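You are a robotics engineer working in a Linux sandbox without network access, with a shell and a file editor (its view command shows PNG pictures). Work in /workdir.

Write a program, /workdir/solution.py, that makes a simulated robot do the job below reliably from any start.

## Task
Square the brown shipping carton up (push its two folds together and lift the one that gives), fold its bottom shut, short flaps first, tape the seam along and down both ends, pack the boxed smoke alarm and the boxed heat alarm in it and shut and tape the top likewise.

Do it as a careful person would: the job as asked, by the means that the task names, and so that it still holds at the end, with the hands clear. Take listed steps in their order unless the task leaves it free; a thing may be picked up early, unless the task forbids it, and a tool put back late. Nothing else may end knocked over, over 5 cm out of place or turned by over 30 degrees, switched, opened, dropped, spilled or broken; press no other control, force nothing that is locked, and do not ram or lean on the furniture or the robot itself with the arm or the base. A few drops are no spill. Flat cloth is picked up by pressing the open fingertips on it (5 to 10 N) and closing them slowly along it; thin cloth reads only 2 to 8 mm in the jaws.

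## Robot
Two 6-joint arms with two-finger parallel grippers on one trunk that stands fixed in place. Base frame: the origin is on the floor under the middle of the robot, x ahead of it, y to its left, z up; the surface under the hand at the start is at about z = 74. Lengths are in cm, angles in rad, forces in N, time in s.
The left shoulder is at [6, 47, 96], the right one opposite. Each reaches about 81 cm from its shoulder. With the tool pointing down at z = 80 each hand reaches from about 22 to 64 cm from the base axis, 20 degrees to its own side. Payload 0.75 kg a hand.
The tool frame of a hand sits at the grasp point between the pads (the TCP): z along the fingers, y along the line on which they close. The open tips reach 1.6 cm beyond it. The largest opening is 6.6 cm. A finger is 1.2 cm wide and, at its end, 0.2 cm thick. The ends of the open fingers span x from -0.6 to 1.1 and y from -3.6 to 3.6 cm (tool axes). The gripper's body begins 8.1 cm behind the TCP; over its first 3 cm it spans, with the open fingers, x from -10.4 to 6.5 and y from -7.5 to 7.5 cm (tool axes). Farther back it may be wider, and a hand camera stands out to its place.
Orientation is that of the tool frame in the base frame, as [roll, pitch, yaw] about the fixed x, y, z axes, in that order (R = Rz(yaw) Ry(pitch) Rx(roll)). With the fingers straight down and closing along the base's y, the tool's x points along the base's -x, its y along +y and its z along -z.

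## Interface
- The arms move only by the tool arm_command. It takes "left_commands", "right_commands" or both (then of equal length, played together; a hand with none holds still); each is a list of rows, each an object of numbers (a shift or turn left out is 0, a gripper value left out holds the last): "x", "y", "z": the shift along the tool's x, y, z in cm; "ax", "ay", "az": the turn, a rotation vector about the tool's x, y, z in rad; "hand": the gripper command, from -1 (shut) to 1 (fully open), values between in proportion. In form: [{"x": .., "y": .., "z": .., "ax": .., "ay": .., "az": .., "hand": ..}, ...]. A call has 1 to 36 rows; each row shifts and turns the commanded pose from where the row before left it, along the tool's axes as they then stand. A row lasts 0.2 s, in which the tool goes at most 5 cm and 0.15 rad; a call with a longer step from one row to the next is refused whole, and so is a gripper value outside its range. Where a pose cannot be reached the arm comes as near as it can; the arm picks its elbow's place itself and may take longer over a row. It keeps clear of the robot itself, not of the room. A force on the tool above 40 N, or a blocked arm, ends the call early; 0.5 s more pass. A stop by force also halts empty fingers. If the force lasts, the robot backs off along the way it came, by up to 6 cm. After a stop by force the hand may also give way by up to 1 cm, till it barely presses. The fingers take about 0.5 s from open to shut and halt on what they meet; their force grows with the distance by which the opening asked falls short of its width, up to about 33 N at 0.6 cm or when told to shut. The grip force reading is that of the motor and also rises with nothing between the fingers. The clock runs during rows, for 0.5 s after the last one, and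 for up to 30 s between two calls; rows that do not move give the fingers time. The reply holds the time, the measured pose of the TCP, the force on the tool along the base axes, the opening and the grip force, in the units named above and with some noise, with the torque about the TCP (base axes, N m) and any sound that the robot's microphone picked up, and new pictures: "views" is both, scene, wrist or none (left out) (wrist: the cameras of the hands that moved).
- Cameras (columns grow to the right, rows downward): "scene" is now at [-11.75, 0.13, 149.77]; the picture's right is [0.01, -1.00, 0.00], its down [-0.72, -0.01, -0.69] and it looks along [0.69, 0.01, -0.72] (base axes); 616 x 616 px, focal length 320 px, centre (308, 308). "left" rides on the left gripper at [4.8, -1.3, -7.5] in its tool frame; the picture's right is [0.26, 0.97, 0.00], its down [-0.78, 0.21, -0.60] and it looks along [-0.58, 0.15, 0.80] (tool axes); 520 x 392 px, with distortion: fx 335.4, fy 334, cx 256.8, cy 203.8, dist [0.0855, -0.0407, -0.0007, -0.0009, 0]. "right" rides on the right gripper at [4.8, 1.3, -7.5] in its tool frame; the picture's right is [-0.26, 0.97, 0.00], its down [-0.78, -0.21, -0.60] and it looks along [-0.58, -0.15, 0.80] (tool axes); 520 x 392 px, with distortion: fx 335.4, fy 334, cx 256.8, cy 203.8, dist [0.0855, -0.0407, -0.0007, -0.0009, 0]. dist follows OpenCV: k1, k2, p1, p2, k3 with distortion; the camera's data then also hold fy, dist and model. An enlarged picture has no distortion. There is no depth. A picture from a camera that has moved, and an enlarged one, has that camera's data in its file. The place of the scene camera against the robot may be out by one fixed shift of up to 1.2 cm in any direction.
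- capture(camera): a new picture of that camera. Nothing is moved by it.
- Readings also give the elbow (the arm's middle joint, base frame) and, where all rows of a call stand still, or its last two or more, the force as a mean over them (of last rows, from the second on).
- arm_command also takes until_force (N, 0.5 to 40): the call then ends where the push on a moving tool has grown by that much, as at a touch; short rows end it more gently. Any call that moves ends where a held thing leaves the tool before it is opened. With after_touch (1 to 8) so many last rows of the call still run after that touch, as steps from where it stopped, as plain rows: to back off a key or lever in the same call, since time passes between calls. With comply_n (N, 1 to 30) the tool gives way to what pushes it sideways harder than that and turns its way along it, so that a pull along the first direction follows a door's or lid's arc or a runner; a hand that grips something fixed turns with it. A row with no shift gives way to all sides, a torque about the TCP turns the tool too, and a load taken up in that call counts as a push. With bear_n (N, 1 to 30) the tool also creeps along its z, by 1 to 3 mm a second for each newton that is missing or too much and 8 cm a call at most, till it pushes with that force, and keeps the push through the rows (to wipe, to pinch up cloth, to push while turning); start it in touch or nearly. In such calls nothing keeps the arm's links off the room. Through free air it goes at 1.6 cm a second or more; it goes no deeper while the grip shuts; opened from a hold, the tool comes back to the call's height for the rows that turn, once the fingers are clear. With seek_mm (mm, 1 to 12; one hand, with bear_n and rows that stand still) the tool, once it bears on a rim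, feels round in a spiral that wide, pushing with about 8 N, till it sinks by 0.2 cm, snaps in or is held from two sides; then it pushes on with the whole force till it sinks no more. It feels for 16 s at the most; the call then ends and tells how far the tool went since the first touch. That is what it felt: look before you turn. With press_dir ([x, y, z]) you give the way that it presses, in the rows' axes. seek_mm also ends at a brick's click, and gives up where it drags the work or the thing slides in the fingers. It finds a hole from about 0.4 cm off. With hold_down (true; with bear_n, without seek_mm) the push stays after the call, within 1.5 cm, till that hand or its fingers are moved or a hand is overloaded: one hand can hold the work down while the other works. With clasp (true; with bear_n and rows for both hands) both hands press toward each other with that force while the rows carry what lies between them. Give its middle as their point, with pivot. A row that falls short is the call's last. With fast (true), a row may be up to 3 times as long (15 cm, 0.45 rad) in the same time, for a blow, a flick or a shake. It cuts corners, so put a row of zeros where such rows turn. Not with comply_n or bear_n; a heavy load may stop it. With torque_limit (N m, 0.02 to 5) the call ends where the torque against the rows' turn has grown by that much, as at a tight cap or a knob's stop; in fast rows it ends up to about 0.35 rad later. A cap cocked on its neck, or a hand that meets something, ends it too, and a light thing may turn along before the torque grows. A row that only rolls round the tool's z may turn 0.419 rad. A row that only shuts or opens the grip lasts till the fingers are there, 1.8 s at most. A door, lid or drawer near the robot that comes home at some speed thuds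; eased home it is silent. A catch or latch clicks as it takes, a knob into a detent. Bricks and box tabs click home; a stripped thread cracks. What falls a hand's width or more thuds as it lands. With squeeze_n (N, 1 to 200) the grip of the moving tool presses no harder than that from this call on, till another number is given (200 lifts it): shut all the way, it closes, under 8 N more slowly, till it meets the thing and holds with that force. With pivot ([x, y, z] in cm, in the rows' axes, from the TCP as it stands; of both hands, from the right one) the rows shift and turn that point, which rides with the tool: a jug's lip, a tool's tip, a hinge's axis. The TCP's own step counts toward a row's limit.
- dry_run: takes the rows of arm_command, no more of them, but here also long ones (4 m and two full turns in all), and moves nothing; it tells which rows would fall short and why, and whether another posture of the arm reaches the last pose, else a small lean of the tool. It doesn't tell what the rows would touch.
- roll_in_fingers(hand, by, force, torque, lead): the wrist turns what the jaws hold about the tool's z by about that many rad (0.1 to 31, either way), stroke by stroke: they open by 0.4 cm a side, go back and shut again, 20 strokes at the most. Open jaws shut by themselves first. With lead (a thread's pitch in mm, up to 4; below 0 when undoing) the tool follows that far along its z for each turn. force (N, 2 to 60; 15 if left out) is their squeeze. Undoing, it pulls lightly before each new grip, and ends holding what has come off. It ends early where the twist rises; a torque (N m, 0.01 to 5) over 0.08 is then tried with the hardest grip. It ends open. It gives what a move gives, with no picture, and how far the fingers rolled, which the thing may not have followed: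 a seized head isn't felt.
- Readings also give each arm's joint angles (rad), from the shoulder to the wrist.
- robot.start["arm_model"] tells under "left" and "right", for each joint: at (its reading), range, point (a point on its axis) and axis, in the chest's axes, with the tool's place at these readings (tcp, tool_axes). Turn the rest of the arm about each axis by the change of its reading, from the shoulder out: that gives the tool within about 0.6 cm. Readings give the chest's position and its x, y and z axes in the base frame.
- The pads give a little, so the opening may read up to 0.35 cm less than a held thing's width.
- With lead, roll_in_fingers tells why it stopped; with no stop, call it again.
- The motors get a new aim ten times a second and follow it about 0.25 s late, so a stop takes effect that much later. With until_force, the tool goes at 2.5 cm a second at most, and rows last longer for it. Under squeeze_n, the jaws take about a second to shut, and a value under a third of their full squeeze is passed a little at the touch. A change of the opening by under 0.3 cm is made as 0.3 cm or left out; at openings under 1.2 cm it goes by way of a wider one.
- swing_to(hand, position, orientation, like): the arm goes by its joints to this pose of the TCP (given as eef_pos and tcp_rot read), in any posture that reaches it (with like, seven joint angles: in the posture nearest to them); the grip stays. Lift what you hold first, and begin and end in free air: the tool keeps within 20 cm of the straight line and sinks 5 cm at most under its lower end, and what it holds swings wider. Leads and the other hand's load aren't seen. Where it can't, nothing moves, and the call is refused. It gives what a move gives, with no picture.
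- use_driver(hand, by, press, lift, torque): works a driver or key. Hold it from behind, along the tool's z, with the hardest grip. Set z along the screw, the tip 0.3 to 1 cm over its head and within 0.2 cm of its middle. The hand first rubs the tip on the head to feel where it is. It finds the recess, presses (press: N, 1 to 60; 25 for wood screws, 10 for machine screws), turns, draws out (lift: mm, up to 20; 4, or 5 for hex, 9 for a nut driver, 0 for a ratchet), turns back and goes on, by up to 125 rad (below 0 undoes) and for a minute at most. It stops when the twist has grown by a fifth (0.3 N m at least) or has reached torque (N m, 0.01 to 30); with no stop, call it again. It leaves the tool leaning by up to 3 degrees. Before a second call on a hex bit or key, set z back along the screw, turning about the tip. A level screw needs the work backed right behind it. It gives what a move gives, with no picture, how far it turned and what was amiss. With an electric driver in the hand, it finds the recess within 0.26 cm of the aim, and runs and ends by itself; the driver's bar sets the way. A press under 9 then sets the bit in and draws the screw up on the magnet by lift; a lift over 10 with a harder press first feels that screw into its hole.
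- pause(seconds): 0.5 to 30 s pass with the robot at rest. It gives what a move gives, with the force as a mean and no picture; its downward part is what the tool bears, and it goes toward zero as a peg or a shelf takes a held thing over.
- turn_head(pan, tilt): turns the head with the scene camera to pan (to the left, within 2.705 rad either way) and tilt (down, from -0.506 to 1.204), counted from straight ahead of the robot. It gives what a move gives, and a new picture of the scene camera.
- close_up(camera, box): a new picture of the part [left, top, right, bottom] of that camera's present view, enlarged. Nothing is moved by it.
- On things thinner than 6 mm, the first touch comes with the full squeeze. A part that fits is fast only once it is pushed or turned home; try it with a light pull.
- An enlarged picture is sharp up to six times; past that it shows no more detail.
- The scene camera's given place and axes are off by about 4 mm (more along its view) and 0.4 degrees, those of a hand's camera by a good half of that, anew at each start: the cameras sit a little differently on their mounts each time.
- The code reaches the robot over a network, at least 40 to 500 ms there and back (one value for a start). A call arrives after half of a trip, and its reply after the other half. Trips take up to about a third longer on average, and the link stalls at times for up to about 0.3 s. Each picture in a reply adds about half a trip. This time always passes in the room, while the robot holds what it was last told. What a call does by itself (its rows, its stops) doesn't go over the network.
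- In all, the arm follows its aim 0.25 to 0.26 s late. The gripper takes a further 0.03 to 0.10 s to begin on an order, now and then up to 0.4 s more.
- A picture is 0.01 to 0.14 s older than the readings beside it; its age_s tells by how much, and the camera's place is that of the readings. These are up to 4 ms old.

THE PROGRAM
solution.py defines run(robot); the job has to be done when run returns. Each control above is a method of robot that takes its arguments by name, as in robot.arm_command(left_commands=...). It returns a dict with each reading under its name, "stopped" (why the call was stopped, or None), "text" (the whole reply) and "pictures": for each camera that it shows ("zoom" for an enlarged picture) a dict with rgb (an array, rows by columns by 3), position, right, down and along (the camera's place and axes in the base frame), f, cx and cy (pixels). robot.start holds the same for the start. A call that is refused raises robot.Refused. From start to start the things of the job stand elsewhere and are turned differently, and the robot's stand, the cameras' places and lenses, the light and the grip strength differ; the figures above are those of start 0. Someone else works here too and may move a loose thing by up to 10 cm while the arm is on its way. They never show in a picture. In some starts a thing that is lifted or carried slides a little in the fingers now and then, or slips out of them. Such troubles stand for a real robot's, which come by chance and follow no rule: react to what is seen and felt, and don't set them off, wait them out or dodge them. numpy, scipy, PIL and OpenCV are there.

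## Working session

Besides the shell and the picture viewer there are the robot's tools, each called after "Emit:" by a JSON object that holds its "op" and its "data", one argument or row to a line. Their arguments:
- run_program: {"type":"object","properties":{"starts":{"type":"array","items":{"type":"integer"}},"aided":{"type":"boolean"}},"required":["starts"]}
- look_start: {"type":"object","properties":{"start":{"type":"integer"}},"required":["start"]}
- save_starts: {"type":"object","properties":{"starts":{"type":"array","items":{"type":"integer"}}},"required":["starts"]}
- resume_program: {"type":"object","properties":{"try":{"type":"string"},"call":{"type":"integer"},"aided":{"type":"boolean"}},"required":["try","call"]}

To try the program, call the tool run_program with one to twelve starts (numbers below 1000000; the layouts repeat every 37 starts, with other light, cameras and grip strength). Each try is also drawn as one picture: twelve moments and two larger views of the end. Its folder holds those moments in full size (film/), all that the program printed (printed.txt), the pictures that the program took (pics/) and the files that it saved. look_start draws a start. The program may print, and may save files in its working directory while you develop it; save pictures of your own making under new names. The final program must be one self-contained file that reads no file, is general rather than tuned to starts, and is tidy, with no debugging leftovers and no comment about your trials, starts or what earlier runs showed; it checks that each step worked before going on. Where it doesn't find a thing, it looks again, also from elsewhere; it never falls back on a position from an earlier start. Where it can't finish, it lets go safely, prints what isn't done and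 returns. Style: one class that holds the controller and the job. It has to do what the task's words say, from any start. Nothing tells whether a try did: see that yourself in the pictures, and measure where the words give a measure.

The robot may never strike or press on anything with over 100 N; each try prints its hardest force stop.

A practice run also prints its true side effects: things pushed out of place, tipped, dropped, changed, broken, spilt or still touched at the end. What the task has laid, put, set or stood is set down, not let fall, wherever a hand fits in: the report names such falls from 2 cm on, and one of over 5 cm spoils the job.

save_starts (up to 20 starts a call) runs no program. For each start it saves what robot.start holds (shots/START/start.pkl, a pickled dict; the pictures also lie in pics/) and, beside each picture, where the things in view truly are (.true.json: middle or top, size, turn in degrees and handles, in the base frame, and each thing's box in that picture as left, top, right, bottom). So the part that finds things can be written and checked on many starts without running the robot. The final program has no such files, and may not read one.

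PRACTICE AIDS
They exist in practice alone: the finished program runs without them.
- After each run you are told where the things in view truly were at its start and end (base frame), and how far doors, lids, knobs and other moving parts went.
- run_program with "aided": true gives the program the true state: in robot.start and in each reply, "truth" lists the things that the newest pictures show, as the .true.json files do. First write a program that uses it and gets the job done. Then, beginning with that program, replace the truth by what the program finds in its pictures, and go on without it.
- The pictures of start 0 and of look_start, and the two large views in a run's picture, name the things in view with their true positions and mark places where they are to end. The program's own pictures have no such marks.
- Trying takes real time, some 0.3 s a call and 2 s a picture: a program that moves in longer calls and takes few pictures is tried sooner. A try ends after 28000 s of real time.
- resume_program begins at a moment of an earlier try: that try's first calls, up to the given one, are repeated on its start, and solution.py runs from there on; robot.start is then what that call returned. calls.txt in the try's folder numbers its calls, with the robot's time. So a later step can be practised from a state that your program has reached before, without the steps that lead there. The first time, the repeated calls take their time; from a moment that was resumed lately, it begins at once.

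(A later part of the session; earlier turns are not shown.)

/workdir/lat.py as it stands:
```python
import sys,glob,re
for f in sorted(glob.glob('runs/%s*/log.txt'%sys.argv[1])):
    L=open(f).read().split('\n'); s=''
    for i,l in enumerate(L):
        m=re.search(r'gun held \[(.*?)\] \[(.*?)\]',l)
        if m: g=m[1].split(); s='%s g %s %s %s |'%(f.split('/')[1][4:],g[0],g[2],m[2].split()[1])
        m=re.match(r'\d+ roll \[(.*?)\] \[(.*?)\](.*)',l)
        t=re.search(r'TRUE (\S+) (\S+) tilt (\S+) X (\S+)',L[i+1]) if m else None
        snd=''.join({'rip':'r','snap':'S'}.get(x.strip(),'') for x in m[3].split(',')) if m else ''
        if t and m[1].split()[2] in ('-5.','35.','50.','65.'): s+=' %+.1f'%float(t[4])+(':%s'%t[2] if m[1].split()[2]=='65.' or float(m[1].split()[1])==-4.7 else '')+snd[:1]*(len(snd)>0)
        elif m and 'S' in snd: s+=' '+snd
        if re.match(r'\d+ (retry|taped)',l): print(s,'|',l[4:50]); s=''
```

Emit:
{"op": "run_program", "data": {
  "starts": [98,97,83,107,114,106,105,61],
  "aided": true
}}

```text
start 98: the program ran to its end; ended at 510 s after 295 calls; force stops 0; side effects: sh smoke is still touched; sh heat is still touched; picture: runs/148_start98/film.png
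truly, at the start (base frame, cm): brown shipping carton middle [38.5, -12.2, 74.2], turned -91.0 degrees; boxed smoke alarm middle [37.6, 9.0, 79.2], turned -17.0 degrees; brown shipping carton inside top [32.8, -12.1, 82.8], turned -91.0 degrees; boxed heat alarm middle [60.8, 3.9, 79.2], turned 156.0 degrees; brown shipping carton left bottom flap middle [28.3, -8.6, 74.9], turned to 0.0 degrees (shut 90.0, open 0.0); brown shipping carton front bottom flap middle [27.9, -12.1, 74.2], turned to 0.0 degrees (shut 90.0, open 0.0); brown shipping carton left wall middle [38.5, -8.7, 74.9], turned to 2.0 degrees (shut 90.0, open 0.0); brown shipping carton back bottom flap middle [27.7, -29.1, 75.2], turned to 0.0 degrees (shut 90.0, open 0.0); brown shipping carton back wall middle [38.3, -29.2, 75.2], turned to 178.0 degrees (shut 90.0, open 0.0); brown shipping carton left top flap middle [48.8, -8.8, 74.9], turned to 0.0 degrees (shut 90.0, open 0.0); brown shipping carton front top flap middle [49.1, -12.3, 74.2], turned to 0.0 degrees (shut 90.0, open 0.0); brown shipping carton back top flap middle [48.9, -29.3, 75.2], turned to 0.0 degrees (shut 90.0, open 0.0)
truly, at the end (base frame, cm): brown shipping carton middle [32.1, -21.2, 88.9], turned -40.0 degrees; boxed smoke alarm middle [-5.8, -4.2, 88.5], turned -93.0 degrees; brown shipping carton inside top [37.7, -14.6, 94.6], turned -40.0 degrees; boxed heat alarm middle [7.3, -4.8, 88.5], turned 86.0 degrees; brown shipping carton front bottom flap middle [34.9, -17.9, 95.2], turned to 90.2 degrees (shut 90.0, open 0.0); brown shipping carton right bottom flap middle [43.7, -19.7, 94.8], turned to 90.0 degrees (shut 90.0, open 0.0); brown shipping carton right wall middle [47.0, -22.4, 88.9], turned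 to 90.2 degrees (shut 90.0, open 0.0); brown shipping carton back bottom flap middle [40.5, -11.2, 95.2], turned to 90.2 degrees (shut 90.0, open 0.0); brown shipping carton left bottom flap middle [31.7, -9.5, 94.8], turned to 90.0 degrees (shut 90.0, open 0.0); brown shipping carton front top flap middle [32.2, -21.2, 78.3], turned to 1.0 degrees (shut 90.0, open 0.0); brown shipping carton left wall middle [28.4, -6.7, 88.9], turned to 90.2 degrees (shut 90.0, open 0.0); brown shipping carton right top flap middle [47.0, -22.4, 78.7], turned to -0.0 degrees (shut 90.0, open 0.0); brown shipping carton back wall middle [43.3, -7.9, 88.9], turned to 89.8 degrees (shut 90.0, open 0.0); red tape gun middle [48.8, -58.1, 76.9], turned 4.0 degrees
truly, parts that move: brown shipping carton left bottom flap turns from 90 (shut) to 0 (open) degrees: 0 at the start, 0 to 101.2 on the way, 90 at the end; brown shipping carton front bottom flap turns from 90 (shut) to 0 (open) degrees: 0 at the start, -2.5 to 90.3 on the way, 90.2 at the end; brown shipping carton left wall turns from 90 (shut) to 0 (open) degrees: 2 at the start, 2 to 135 on the way, 90.2 at the end; brown shipping carton back bottom flap turns from 90 (shut) to 0 (open) degrees: 0 at the start, -4.1 to 90.3 on the way, 90.2 at the end; brown shipping carton back wall turns from 90 (shut) to 0 (open) degrees: 178 at the start, 45 to 178 on the way, 89.8 at the end; brown shipping carton left top flap turns from 90 (shut) to 0 (open) degrees: 0 at the start, 0 to 0 on the way, 0 at the end; brown shipping carton front top flap turns from 90 (shut) to 0 (open) degrees: 0 at the start, -1 to 3.6 on the way, 1 at the end; brown shipping carton back top flap turns from 90 (shut) to 0 (open) degrees: 0 at the start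, -0.5 to 3.8 on the way, 0.5 at the end
295 end  | (37.7 -14.5 88.9|49) wall 90 B 90 - 90 90 T - - 1 -

start 97: the program ran to its end; ended at 476 s after 273 calls; force stops 0; side effects: sh smoke is still touched; sh heat is still touched; picture: runs/148_start97/film.png
truly, at the start (base frame, cm): boxed smoke alarm middle [34.6, 9.2, 79.2], turned 108.0 degrees; brown shipping carton inside top [34.7, -17.2, 82.8], turned -73.0 degrees; boxed heat alarm middle [55.4, 6.4, 79.2], turned -167.0 degrees; brown shipping carton back bottom flap middle [35.0, -34.9, 75.2], turned to 0.0 degrees (shut 90.0, open 0.0); brown shipping carton front bottom flap middle [30.0, -18.7, 74.2], turned to 0.0 degrees (shut 90.0, open 0.0); brown shipping carton left bottom flap middle [29.4, -15.2, 74.9], turned to 0.0 degrees (shut 90.0, open 0.0); brown shipping carton back wall middle [45.2, -31.8, 75.2], turned to 178.0 degrees (shut 90.0, open 0.0); brown shipping carton left wall middle [39.2, -12.2, 74.9], turned to 2.0 degrees (shut 90.0, open 0.0); brown shipping carton back top flap middle [55.3, -28.7, 75.2], turned to 0.0 degrees (shut 90.0, open 0.0); brown shipping carton left top flap middle [48.9, -9.2, 74.9], turned to 0.0 degrees (shut 90.0, open 0.0); brown shipping carton front top flap middle [50.3, -12.4, 74.2], turned to 0.0 degrees (shut 90.0, open 0.0)
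truly, at the end (base frame, cm): brown shipping carton middle [31.6, -20.9, 88.9], turned -42.0 degrees; boxed smoke alarm middle [-6.2, -3.1, 88.5], turned 90.0 degrees; brown shipping carton inside top [37.4, -14.4, 94.6], turned -42.0 degrees; boxed heat alarm middle [6.7, -3.7, 88.5], turned 90.0 degrees; brown shipping carton front bottom flap middle [34.5, -17.7, 95.2], turned to 90.2 degrees (shut 90.0, open 0.0); brown shipping carton right bottom flap middle [43.3, -19.6, 94.8], turned to 90.0 degrees (shut 90.0, open 0.0); brown shipping carton right wall middle [46.5, -22.5, 88.9], turned to 89.9 degrees (shut 90.0, open 0.0); brown shipping carton back bottom flap middle [40.3, -11.1, 95.2], turned to 90.3 degrees (shut 90.0, open 0.0); brown shipping carton left bottom flap middle [31.5, -9.2, 94.8], turned to 90.0 degrees (shut 90.0, open 0.0); brown shipping carton front top flap middle [31.7, -20.8, 78.3], turned to 1.3 degrees (shut 90.0, open 0.0); brown shipping carton left wall middle [28.3, -6.3, 88.9], turned to 89.9 degrees (shut 90.0, open 0.0); brown shipping carton right top flap middle [46.5, -22.5, 78.7], turned to 0.0 degrees (shut 90.0, open 0.0); brown shipping carton back wall middle [43.2, -7.9, 88.9], turned to 90.1 degrees (shut 90.0, open 0.0)
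truly, parts that move: brown shipping carton back bottom flap turns from 90 (shut) to 0 (open) degrees: 0 at the start, -5.2 to 90.3 on the way, 90.3 at the end; brown shipping carton front bottom flap turns from 90 (shut) to 0 (open) degrees: 0 at the start, -3.4 to 90.3 on the way, 90.2 at the end; brown shipping carton left bottom flap turns from 90 (shut) to 0 (open) degrees: 0 at the start, 0 to 101.4 on the way, 90 at the end; brown shipping carton back wall turns from 90 (shut) to 0 (open) degrees: 178 at the start, 45 to 178 on the way, 90.1 at the end; brown shipping carton left wall turns from 90 (shut) to 0 (open) degrees: 2 at the start, 2 to 135 on the way, 89.9 at the end; brown shipping carton back top flap turns from 90 (shut) to 0 (open) degrees: 0 at the start, -0.8 to 4 on the way, 0.5 at the end; brown shipping carton left top flap turns from 90 (shut) to 0 (open) degrees: 0 at the start, 0 to 0 on the way, 0 at the end; brown shipping carton front top flap turns from 90 (shut) to 0 (open) degrees: 0 at the start, 0 to 2.8 on the way, 1.3 at the end
273 end  | (37.4 -14.4 88.9|49) wall 90 B 90 90 90 90 T - - 1 -

start 83: the program ran to its end; ended at 505 s after 283 calls; force stops 0; side effects: sh smoke is still touched; sh heat is still touched; picture: runs/148_start83/film.png
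truly, at the start (base frame, cm): brown shipping carton middle [46.1, -9.7, 74.2], turned -98.0 degrees; boxed smoke alarm middle [32.3, 16.8, 79.2], turned -132.0 degrees; brown shipping carton inside top [40.4, -8.9, 82.8], turned -98.0 degrees; boxed heat alarm middle [53.5, 13.1, 79.2], turned -31.0 degrees; brown shipping carton left bottom flap middle [36.4, -4.8, 74.9], turned to 0.0 degrees (shut 90.0, open 0.0); brown shipping carton front bottom flap middle [35.5, -8.2, 74.2], turned to 0.0 degrees (shut 90.0, open 0.0); brown shipping carton back bottom flap middle [33.2, -25.0, 75.2], turned to 0.0 degrees (shut 90.0, open 0.0); brown shipping carton left wall middle [46.6, -6.2, 74.9], turned to 2.0 degrees (shut 90.0, open 0.0); brown shipping carton back wall middle [43.7, -26.5, 75.2], turned to 178.0 degrees (shut 90.0, open 0.0); brown shipping carton left top flap middle [56.7, -7.7, 74.9], turned to 0.0 degrees (shut 90.0, open 0.0); brown shipping carton front top flap middle [56.6, -11.2, 74.2], turned to 0.0 degrees (shut 90.0, open 0.0); brown shipping carton back top flap middle [54.2, -28.0, 75.2], turned to 0.0 degrees (shut 90.0, open 0.0)
truly, at the end (base frame, cm): brown shipping carton middle [30.5, -20.8, 88.9], turned -42.0 degrees; boxed smoke alarm middle [-7.2, -2.1, 88.5], turned 93.0 degrees; brown shipping carton inside top [36.3, -14.4, 94.6], turned -42.0 degrees; boxed heat alarm middle [5.9, -2.5, 88.5], turned -86.0 degrees; brown shipping carton front bottom flap middle [33.4, -17.6, 95.2], turned to 89.9 degrees (shut 90.0, open 0.0); brown shipping carton right bottom flap middle [42.4, -19.8, 94.8], turned to 89.9 degrees (shut 90.0, open 0.0); brown shipping carton right wall middle [45.5, -22.7, 88.9], turned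 to 88.5 degrees (shut 90.0, open 0.0); brown shipping carton back bottom flap middle [39.6, -11.5, 95.2], turned to 90.2 degrees (shut 90.0, open 0.0); brown shipping carton left bottom flap middle [30.6, -9.3, 94.8], turned to 89.9 degrees (shut 90.0, open 0.0); brown shipping carton front top flap middle [30.5, -20.7, 78.3], turned to 1.4 degrees (shut 90.0, open 0.0); brown shipping carton left wall middle [27.5, -6.3, 88.9], turned to 88.5 degrees (shut 90.0, open 0.0); brown shipping carton right top flap middle [45.5, -22.7, 78.7], turned to -0.0 degrees (shut 90.0, open 0.0); brown shipping carton back wall middle [42.5, -8.3, 88.9], turned to 91.5 degrees (shut 90.0, open 0.0); red tape gun middle [48.3, -48.6, 76.9], turned 4.0 degrees
truly, parts that move: brown shipping carton left bottom flap turns from 90 (shut) to 0 (open) degrees: 0 at the start, 0 to 100.5 on the way, 89.9 at the end; brown shipping carton front bottom flap turns from 90 (shut) to 0 (open) degrees: 0 at the start, -2.9 to 90.3 on the way, 89.9 at the end; brown shipping carton back bottom flap turns from 90 (shut) to 0 (open) degrees: 0 at the start, -4.8 to 90.3 on the way, 90.2 at the end; brown shipping carton left wall turns from 90 (shut) to 0 (open) degrees: 2 at the start, 2 to 135 on the way, 88.5 at the end; brown shipping carton back wall turns from 90 (shut) to 0 (open) degrees: 178 at the start, 45 to 178 on the way, 91.5 at the end; brown shipping carton left top flap turns from 90 (shut) to 0 (open) degrees: 0 at the start, 0 to 0 on the way, 0 at the end; brown shipping carton front top flap turns from 90 (shut) to 0 (open) degrees: 0 at the start, -0.5 to 1.7 on the way, 1.4 at the end; brown shipping carton back top flap turns from 90 (shut) to 0 (open) degrees: 0 at the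 start, -1.2 to 1.7 on the way, 0.2 at the end
283 end  | (36.5 -14.5 88.9|48) wall 88 B 90 90 90 90 T - - 1 -

start 107: the program ran to its end; ended at 486 s after 275 calls; force stops 0; side effects: sh smoke is still touched; sh heat is still touched; picture: runs/148_start107/film.png
truly, at the start (base frame, cm): brown shipping carton middle [39.0, -10.5, 74.2], turned -90.0 degrees; boxed smoke alarm middle [56.2, 16.9, 79.2], turned 121.0 degrees; brown shipping carton inside top [33.3, -10.5, 82.8], turned -90.0 degrees; boxed heat alarm middle [31.6, 8.6, 79.2], turned -69.0 degrees; brown shipping carton left bottom flap middle [28.8, -7.0, 74.9], turned to 0.0 degrees (shut 90.0, open 0.0); brown shipping carton front bottom flap middle [28.4, -10.5, 74.2], turned to 0.0 degrees (shut 90.0, open 0.0); brown shipping carton left wall middle [39.0, -7.0, 74.9], turned to 2.0 degrees (shut 90.0, open 0.0); brown shipping carton back bottom flap middle [28.4, -27.5, 75.2], turned to 0.0 degrees (shut 90.0, open 0.0); brown shipping carton back wall middle [39.0, -27.5, 75.2], turned to 178.0 degrees (shut 90.0, open 0.0); brown shipping carton left top flap middle [49.2, -7.0, 74.9], turned to 0.0 degrees (shut 90.0, open 0.0); brown shipping carton front top flap middle [49.6, -10.5, 74.2], turned to 0.0 degrees (shut 90.0, open 0.0); brown shipping carton back top flap middle [49.6, -27.5, 75.2], turned to 0.0 degrees (shut 90.0, open 0.0)
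truly, at the end (base frame, cm): brown shipping carton middle [33.2, -21.3, 88.9], turned -34.0 degrees; boxed smoke alarm middle [6.5, -4.0, 88.5], turned 87.0 degrees; brown shipping carton inside top [38.1, -14.1, 94.6], turned -34.0 degrees; boxed heat alarm middle [-6.8, -4.0, 88.5], turned -93.0 degrees; brown shipping carton front bottom flap middle [35.6, -17.7, 95.2], turned to 89.9 degrees (shut 90.0, open 0.0); brown shipping carton right bottom flap middle [44.6, -18.5, 94.8], turned to 89.7 degrees (shut 90.0, open 0.0); brown shipping carton right wall middle [48.1, -21.0, 88.9], turned to 89.9 degrees (shut 90.0, open 0.0); brown shipping carton left bottom flap middle [31.6, -9.6, 94.8], turned to 89.7 degrees (shut 90.0, open 0.0); brown shipping carton back bottom flap middle [40.5, -10.5, 95.2], turned to 90.0 degrees (shut 90.0, open 0.0); brown shipping carton front top flap middle [33.2, -21.2, 78.3], turned to 0.8 degrees (shut 90.0, open 0.0); brown shipping carton left wall middle [28.0, -7.2, 88.9], turned to 89.9 degrees (shut 90.0, open 0.0); red tape gun middle [43.4, -53.9, 76.9], turned 1.0 degrees; brown shipping carton right top flap middle [48.1, -21.0, 78.7], turned to 0.0 degrees (shut 90.0, open 0.0); brown shipping carton back wall middle [43.0, -6.9, 88.9], turned to 90.1 degrees (shut 90.0, open 0.0)
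truly, parts that move: brown shipping carton left bottom flap turns from 90 (shut) to 0 (open) degrees: 0 at the start, 0 to 100.1 on the way, 89.7 at the end; brown shipping carton front bottom flap turns from 90 (shut) to 0 (open) degrees: 0 at the start, -4.8 to 90.2 on the way, 89.9 at the end; brown shipping carton left wall turns from 90 (shut) to 0 (open) degrees: 2 at the start, 2 to 135 on the way, 89.9 at the end; brown shipping carton back bottom flap turns from 90 (shut) to 0 (open) degrees: 0 at the start, -6.1 to 90 on the way, 90 at the end; brown shipping carton back wall turns from 90 (shut) to 0 (open) degrees: 178 at the start, 45 to 178 on the way, 90.1 at the end; brown shipping carton left top flap turns from 90 (shut) to 0 (open) degrees: 0 at the start, 0 to 0 on the way, 0 at the end; brown shipping carton front top flap turns from 90 (shut) to 0 (open) degrees: 0 at the start, -1.3 to 2.8 on the way, 0.8 at the end; brown shipping carton back top flap turns from 90 (shut) to 0 (open) degrees: 0 at the start, -0.9 to 3.3 on the way, 0.6 at the end
275 end  | (38.1 -14.1 88.9|56) wall 90 B 90 - 90 90 T - - 1 -

start 114: the program ran to its end; ended at 480 s after 265 calls; force stops 0; side effects: sh smoke is still touched; sh heat is still touched; picture: runs/148_start114/film.png
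truly, at the start (base frame, cm): brown shipping carton middle [39.5, -11.6, 74.2], turned -80.0 degrees; boxed smoke alarm middle [28.8, 9.6, 79.2], turned -124.0 degrees; brown shipping carton inside top [33.9, -12.7, 82.8], turned -80.0 degrees; boxed heat alarm middle [42.1, 13.9, 79.2], turned -58.0 degrees; brown shipping carton left wall middle [38.9, -8.2, 74.9], turned to 2.0 degrees (shut 90.0, open 0.0); brown shipping carton left bottom flap middle [28.8, -10.0, 74.9], turned to 0.0 degrees (shut 90.0, open 0.0); brown shipping carton left top flap middle [49.0, -6.3, 74.9], turned to 0.0 degrees (shut 90.0, open 0.0); brown shipping carton front bottom flap middle [29.1, -13.6, 74.2], turned to 0.0 degrees (shut 90.0, open 0.0); brown shipping carton front top flap middle [50.0, -9.7, 74.2], turned to 0.0 degrees (shut 90.0, open 0.0); brown shipping carton back bottom flap middle [32.2, -30.3, 75.2], turned to 0.0 degrees (shut 90.0, open 0.0); brown shipping carton back wall middle [42.6, -28.3, 75.2], turned to 178.0 degrees (shut 90.0, open 0.0); carton leaflet middle [69.8, -7.0, 87.3], turned -77.0 degrees; brown shipping carton back top flap middle [53.1, -26.4, 75.2], turned to 0.0 degrees (shut 90.0, open 0.0)
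truly, at the end (base frame, cm): brown shipping carton middle [32.2, -21.6, 88.9], turned -40.0 degrees; boxed smoke alarm middle [-6.3, -2.8, 88.5], turned 92.0 degrees; brown shipping carton inside top [37.8, -14.9, 94.6], turned -40.0 degrees; boxed heat alarm middle [6.6, -3.0, 88.5], turned -88.0 degrees; brown shipping carton front bottom flap middle [35.0, -18.3, 95.2], turned to 90.2 degrees (shut 90.0, open 0.0); brown shipping carton right bottom flap middle [43.8, -20.0, 94.8], turned to 90.0 degrees (shut 90.0, open 0.0); brown shipping carton right wall middle [47.1, -22.7, 88.9], turned to 89.9 degrees (shut 90.0, open 0.0); brown shipping carton left bottom flap middle [31.7, -9.9, 94.8], turned to 90.0 degrees (shut 90.0, open 0.0); brown shipping carton back bottom flap middle [40.6, -11.6, 95.2], turned to 90.2 degrees (shut 90.0, open 0.0); brown shipping carton front top flap middle [32.2, -21.5, 78.3], turned to 0.7 degrees (shut 90.0, open 0.0); brown shipping carton left wall middle [28.4, -7.1, 88.9], turned to 89.9 degrees (shut 90.0, open 0.0); red tape gun middle [43.1, -54.1, 76.9], turned 4.0 degrees; brown shipping carton right top flap middle [47.1, -22.8, 78.7], turned to 0.0 degrees (shut 90.0, open 0.0); brown shipping carton back wall middle [43.4, -8.3, 88.9], turned to 90.1 degrees (shut 90.0, open 0.0)
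truly, parts that move: brown shipping carton left wall turns from 90 (shut) to 0 (open) degrees: 2 at the start, 2 to 135 on the way, 89.9 at the end; brown shipping carton left bottom flap turns from 90 (shut) to 0 (open) degrees: 0 at the start, 0 to 101.7 on the way, 90 at the end; brown shipping carton left top flap turns from 90 (shut) to 0 (open) degrees: 0 at the start, 0 to 0 on the way, 0 at the end; brown shipping carton front bottom flap turns from 90 (shut) to 0 (open) degrees: 0 at the start, -3.3 to 90.3 on the way, 90.2 at the end; brown shipping carton front top flap turns from 90 (shut) to 0 (open) degrees: 0 at the start, -0.4 to 4.2 on the way, 0.7 at the end; brown shipping carton back bottom flap turns from 90 (shut) to 0 (open) degrees: 0 at the start, -4.7 to 90.3 on the way, 90.2 at the end; brown shipping carton back wall turns from 90 (shut) to 0 (open) degrees: 178 at the start, 45 to 178 on the way, 90.1 at the end; brown shipping carton back top flap turns from 90 (shut) to 0 (open) degrees: 0 at the start, -1.7 to 2.1 on the way, 0.7 at the end
265 end  | (37.8 -14.9 88.9|50) wall 90 B 90 - 90 90 T - - 1 -

start 106: the program ran to its end; ended at 470 s after 259 calls; force stops 0; side effects: sh smoke is still touched; sh heat is still touched; picture: runs/148_start106/film.png
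truly, at the start (base frame, cm): boxed smoke alarm middle [32.1, 10.6, 79.2], turned -107.0 degrees; brown shipping carton inside top [33.0, -14.2, 82.8], turned -93.0 degrees; boxed heat alarm middle [51.2, 16.9, 79.2], turned 48.0 degrees; brown shipping carton left bottom flap middle [28.6, -10.5, 74.9], turned to 0.0 degrees (shut 90.0, open 0.0); brown shipping carton front bottom flap middle [28.0, -13.9, 74.2], turned to 0.0 degrees (shut 90.0, open 0.0); brown shipping carton left wall middle [38.8, -11.0, 74.9], turned to 2.0 degrees (shut 90.0, open 0.0); brown shipping carton back bottom flap middle [27.2, -30.9, 75.2], turned to 0.0 degrees (shut 90.0, open 0.0); brown shipping carton back wall middle [37.8, -31.4, 75.2], turned to 178.0 degrees (shut 90.0, open 0.0); brown shipping carton left top flap middle [49.1, -11.5, 74.9], turned to 0.0 degrees (shut 90.0, open 0.0); brown shipping carton front top flap middle [49.3, -15.0, 74.2], turned to 0.0 degrees (shut 90.0, open 0.0); brown shipping carton back top flap middle [48.4, -32.0, 75.2], turned to 0.0 degrees (shut 90.0, open 0.0)
truly, at the end (base frame, cm): brown shipping carton middle [32.1, -20.9, 88.9], turned -41.0 degrees; boxed smoke alarm middle [-5.9, -3.7, 88.5], turned 94.0 degrees; brown shipping carton inside top [37.8, -14.4, 94.6], turned -41.0 degrees; boxed heat alarm middle [6.8, -3.0, 88.5], turned 94.0 degrees; brown shipping carton front bottom flap middle [34.9, -17.7, 95.3], turned to 89.1 degrees (shut 90.0, open 0.0); brown shipping carton right bottom flap middle [43.8, -19.6, 94.8], turned to 89.9 degrees (shut 90.0, open 0.0); brown shipping carton right wall middle [47.0, -22.4, 88.9], turned to 89.7 degrees (shut 90.0, open 0.0); brown shipping carton back bottom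 flap middle [40.8, -11.1, 95.2], turned to 90.2 degrees (shut 90.0, open 0.0); brown shipping carton left bottom flap middle [31.9, -9.2, 94.8], turned to 89.9 degrees (shut 90.0, open 0.0); brown shipping carton front top flap middle [32.2, -20.8, 78.3], turned to 1.5 degrees (shut 90.0, open 0.0); red tape gun middle [43.2, -53.7, 76.9], turned 3.0 degrees; brown shipping carton left wall middle [28.7, -6.4, 88.9], turned to 89.7 degrees (shut 90.0, open 0.0); brown shipping carton right top flap middle [47.0, -22.4, 78.7], turned to -0.0 degrees (shut 90.0, open 0.0); brown shipping carton back wall middle [43.6, -7.9, 88.9], turned to 90.3 degrees (shut 90.0, open 0.0)
truly, parts that move: brown shipping carton left bottom flap turns from 90 (shut) to 0 (open) degrees: 0 at the start, 0 to 103.8 on the way, 89.9 at the end; brown shipping carton front bottom flap turns from 90 (shut) to 0 (open) degrees: 0 at the start, -3.7 to 90.3 on the way, 89.1 at the end; brown shipping carton left wall turns from 90 (shut) to 0 (open) degrees: 2 at the start, 2 to 135 on the way, 89.7 at the end; brown shipping carton back bottom flap turns from 90 (shut) to 0 (open) degrees: 0 at the start, -6.1 to 90.3 on the way, 90.2 at the end; brown shipping carton back wall turns from 90 (shut) to 0 (open) degrees: 178 at the start, 45 to 178 on the way, 90.3 at the end; brown shipping carton left top flap turns from 90 (shut) to 0 (open) degrees: 0 at the start, 0 to 0 on the way, 0 at the end; brown shipping carton front top flap turns from 90 (shut) to 0 (open) degrees: 0 at the start, 0 to 3.8 on the way, 1.5 at the end; brown shipping carton back top flap turns from 90 (shut) to 0 (open) degrees: 0 at the start, -0.4 to 6.6 on the way, 0.2 at the end
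259 end  | (37.9 -14.4 88.9|49) wall 90 B 90 - 89 90 T - - 2 -

start 105: the program ran to its end; ended at 566 s after 277 calls; force stops 0; side effects: sh smoke is still touched; sh heat is still touched; picture: runs/148_start105/film.png
truly, at the start (base frame, cm): brown shipping carton middle [39.0, -5.5, 74.2], turned -90.0 degrees; boxed smoke alarm middle [32.1, 23.0, 79.2], turned -50.0 degrees; brown shipping carton inside top [33.3, -5.5, 82.8], turned -90.0 degrees; boxed heat alarm middle [49.2, 20.3, 79.2], turned 155.0 degrees; brown shipping carton back wall middle [39.0, -22.5, 75.2], turned to 178.0 degrees (shut 90.0, open 0.0); brown shipping carton back bottom flap middle [28.4, -22.5, 75.2], turned to 0.0 degrees (shut 90.0, open 0.0); brown shipping carton front bottom flap middle [28.4, -5.5, 74.2], turned to 0.0 degrees (shut 90.0, open 0.0); brown shipping carton left wall middle [39.0, -2.0, 74.9], turned to 2.0 degrees (shut 90.0, open 0.0); brown shipping carton left bottom flap middle [28.8, -2.0, 74.9], turned to 0.0 degrees (shut 90.0, open 0.0); brown shipping carton back top flap middle [49.6, -22.5, 75.2], turned to 0.0 degrees (shut 90.0, open 0.0); brown shipping carton front top flap middle [49.6, -5.5, 74.2], turned to 0.0 degrees (shut 90.0, open 0.0); brown shipping carton left top flap middle [49.2, -2.0, 74.9], turned to 0.0 degrees (shut 90.0, open 0.0)
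truly, at the end (base frame, cm): brown shipping carton middle [34.2, -20.5, 88.9], turned -35.0 degrees; boxed smoke alarm middle [-5.8, -3.3, 88.5], turned -90.0 degrees; brown shipping carton inside top [39.2, -13.4, 94.6], turned -35.0 degrees; boxed heat alarm middle [7.6, -3.4, 88.5], turned 90.0 degrees; brown shipping carton front bottom flap middle [36.7, -17.0, 95.2], turned to 90.2 degrees (shut 90.0, open 0.0); brown shipping carton right bottom flap middle [45.7, -18.0, 94.8], turned to 89.9 degrees (shut 90.0, open 0.0); brown shipping carton right wall middle [49.2, -20.5, 88.9], turned to 89.7 degrees (shut 90.0, open 0.0); brown shipping carton left bottom flap middle [32.8, -8.9, 94.8], turned to 89.9 degrees (shut 90.0, open 0.0); brown shipping carton back bottom flap middle [41.8, -9.9, 95.2], turned to 90.2 degrees (shut 90.0, open 0.0); red tape gun middle [43.0, -48.3, 76.9], turned 7.0 degrees; brown shipping carton front top flap middle [34.2, -20.5, 78.3], turned to 0.7 degrees (shut 90.0, open 0.0); brown shipping carton left wall middle [29.3, -6.4, 88.9], turned to 89.7 degrees (shut 90.0, open 0.0); brown shipping carton back wall middle [44.3, -6.4, 88.9], turned to 90.3 degrees (shut 90.0, open 0.0); brown shipping carton right top flap middle [49.2, -20.5, 78.7], turned to -0.0 degrees (shut 90.0, open 0.0)
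truly, parts that move: brown shipping carton back wall turns from 90 (shut) to 0 (open) degrees: 178 at the start, 45.3 to 178 on the way, 90.3 at the end; brown shipping carton back bottom flap turns from 90 (shut) to 0 (open) degrees: 0 at the start, -3.7 to 90.3 on the way, 90.2 at the end; brown shipping carton front bottom flap turns from 90 (shut) to 0 (open) degrees: 0 at the start, -4 to 90.3 on the way, 90.2 at the end; brown shipping carton left wall turns from 90 (shut) to 0 (open) degrees: 2 at the start, 2 to 134.7 on the way, 89.7 at the end; brown shipping carton left bottom flap turns from 90 (shut) to 0 (open) degrees: 0 at the start, 0 to 100.8 on the way, 89.9 at the end; brown shipping carton back top flap turns from 90 (shut) to 0 (open) degrees: 0 at the start, -0.7 to 2.1 on the way, 1.2 at the end; brown shipping carton front top flap turns from 90 (shut) to 0 (open) degrees: 0 at the start, 0 to 2.7 on the way, 0.7 at the end; brown shipping carton left top flap turns from 90 (shut) to 0 (open) degrees: 0 at the start, 0 to 0 on the way, 0 at the end
277 end  | (39.2 -13.4 88.9|55) wall 90 B 90 - 90 90 T - - 1 -

start 61: the program ran to its end; ended at 549 s after 266 calls; force stops 0; side effects: sh smoke is still touched; sh heat is still touched; picture: runs/148_start61/film.png
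truly, at the start (base frame, cm): boxed smoke alarm middle [37.6, 9.0, 79.2], turned -17.0 degrees; brown shipping carton inside top [32.8, -12.1, 82.8], turned -91.0 degrees; boxed heat alarm middle [60.8, 3.9, 79.2], turned 156.0 degrees; brown shipping carton left bottom flap middle [28.3, -8.6, 74.9], turned to 0.0 degrees (shut 90.0, open 0.0); brown shipping carton front bottom flap middle [27.9, -12.1, 74.2], turned to 0.0 degrees (shut 90.0, open 0.0); brown shipping carton left wall middle [38.5, -8.7, 74.9], turned to 2.0 degrees (shut 90.0, open 0.0); brown shipping carton back bottom flap middle [27.7, -29.1, 75.2], turned to 0.0 degrees (shut 90.0, open 0.0); brown shipping carton back wall middle [38.3, -29.2, 75.2], turned to 178.0 degrees (shut 90.0, open 0.0); brown shipping carton left top flap middle [48.8, -8.8, 74.9], turned to 0.0 degrees (shut 90.0, open 0.0); brown shipping carton front top flap middle [49.1, -12.3, 74.2], turned to 0.0 degrees (shut 90.0, open 0.0); brown shipping carton back top flap middle [48.9, -29.3, 75.2], turned to 0.0 degrees (shut 90.0, open 0.0)
truly, at the end (base frame, cm): brown shipping carton middle [32.0, -21.5, 88.9], turned -40.0 degrees; boxed smoke alarm middle [-6.0, -3.4, 88.5], turned -93.0 degrees; brown shipping carton inside top [37.6, -14.9, 94.6], turned -40.0 degrees; boxed heat alarm middle [7.1, -3.9, 88.5], turned 87.0 degrees; brown shipping carton front bottom flap middle [34.7, -18.2, 95.2], turned to 90.2 degrees (shut 90.0, open 0.0); brown shipping carton right bottom flap middle [43.7, -20.0, 94.8], turned to 90.0 degrees (shut 90.0, open 0.0); brown shipping carton right wall middle [47.0, -22.8, 88.9], turned to 89.1 degrees (shut 90.0, open 0.0); brown shipping carton back bottom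 flap middle [40.6, -11.7, 95.2], turned to 90.3 degrees (shut 90.0, open 0.0); brown shipping carton left bottom flap middle [31.6, -9.9, 94.8], turned to 90.0 degrees (shut 90.0, open 0.0); brown shipping carton front top flap middle [32.0, -21.4, 78.3], turned to 1.5 degrees (shut 90.0, open 0.0); brown shipping carton left wall middle [28.3, -7.1, 88.9], turned to 89.1 degrees (shut 90.0, open 0.0); brown shipping carton right top flap middle [46.9, -22.8, 78.7], turned to -0.0 degrees (shut 90.0, open 0.0); brown shipping carton back wall middle [43.3, -8.4, 88.9], turned to 90.9 degrees (shut 90.0, open 0.0); red tape gun middle [47.7, -58.5, 76.9], turned 5.0 degrees
truly, parts that move: brown shipping carton left bottom flap turns from 90 (shut) to 0 (open) degrees: 0 at the start, 0 to 98.2 on the way, 90 at the end; brown shipping carton front bottom flap turns from 90 (shut) to 0 (open) degrees: 0 at the start, -4.5 to 90.3 on the way, 90.2 at the end; brown shipping carton left wall turns from 90 (shut) to 0 (open) degrees: 2 at the start, 2 to 135 on the way, 89.1 at the end; brown shipping carton back bottom flap turns from 90 (shut) to 0 (open) degrees: 0 at the start, -4.8 to 90.3 on the way, 90.3 at the end; brown shipping carton back wall turns from 90 (shut) to 0 (open) degrees: 178 at the start, 45 to 178 on the way, 90.9 at the end; brown shipping carton left top flap turns from 90 (shut) to 0 (open) degrees: 0 at the start, 0 to 0 on the way, 0 at the end; brown shipping carton front top flap turns from 90 (shut) to 0 (open) degrees: 0 at the start, -0.6 to 2.6 on the way, 1.5 at the end; brown shipping carton back top flap turns from 90 (shut) to 0 (open) degrees: 0 at the start, -1.1 to 2.6 on the way, -0.3 at the end
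266 end  | (37.6 -14.9 88.9|49) wall 89 B 90 90 90 90 T - - 2 -
```

```bash
cd /workdir && python3 lat.py 148 2>&1 | head -120
```

```text
start105 g -5.16 3.11 -3.42 | +0.9:-4.42r +0.6r +0.3r +0.4r +0.3 +0.5:-0.97r +0.5:-3.64r S | taped 0.64  
start106 g -5.09 2.83 -2.5 | +0.0:-4.61r -0.3r -0.6r -1.1r -1.1r -1.1:-1.88r -1.0:-4.58r S | taped 0.53  
start107 g -5.38 2.83 -9.09 | -0.0:-4.14r -0.4r -0.6r -0.8r -1.2r -1.1:-2.24r -1.2:-4.56r S | taped 0.61  
start114 g -4.7 2.65 -7.68 | +0.1:-4.80r -0.2r -0.2r -0.0r -0.4r +0.1:-2.27r +0.5:-4.65r S | taped 0.47  
start61 g -4.93 2.62 -7.91 | +0.3:-4.91r -0.3r -0.1r +0.1r +0.1r -0.1:-1.92r -0.0:-4.65r S | taped 0.58  
start83 g -4.85 2.73 -8.53 | +0.5:-4.61r +0.4r -0.7r -0.8r -1.2r -1.3:-2.79r -1.9:-6.10r S | taped 0.55  
start97 g -5. 2.53 -6.9 | +0.0:-5.01r -0.1r -0.5r -0.5r -0.7r -0.6:-2.76r -1.0:-5.74r S | taped 0.53  
start98 g -5.07 2.62 -8.42 | +0.1:-5.66r -0.1r -0.8r -0.5r -1.0r -1.2:-2.78r -1.8:-5.78r S | taped 0.57  
```

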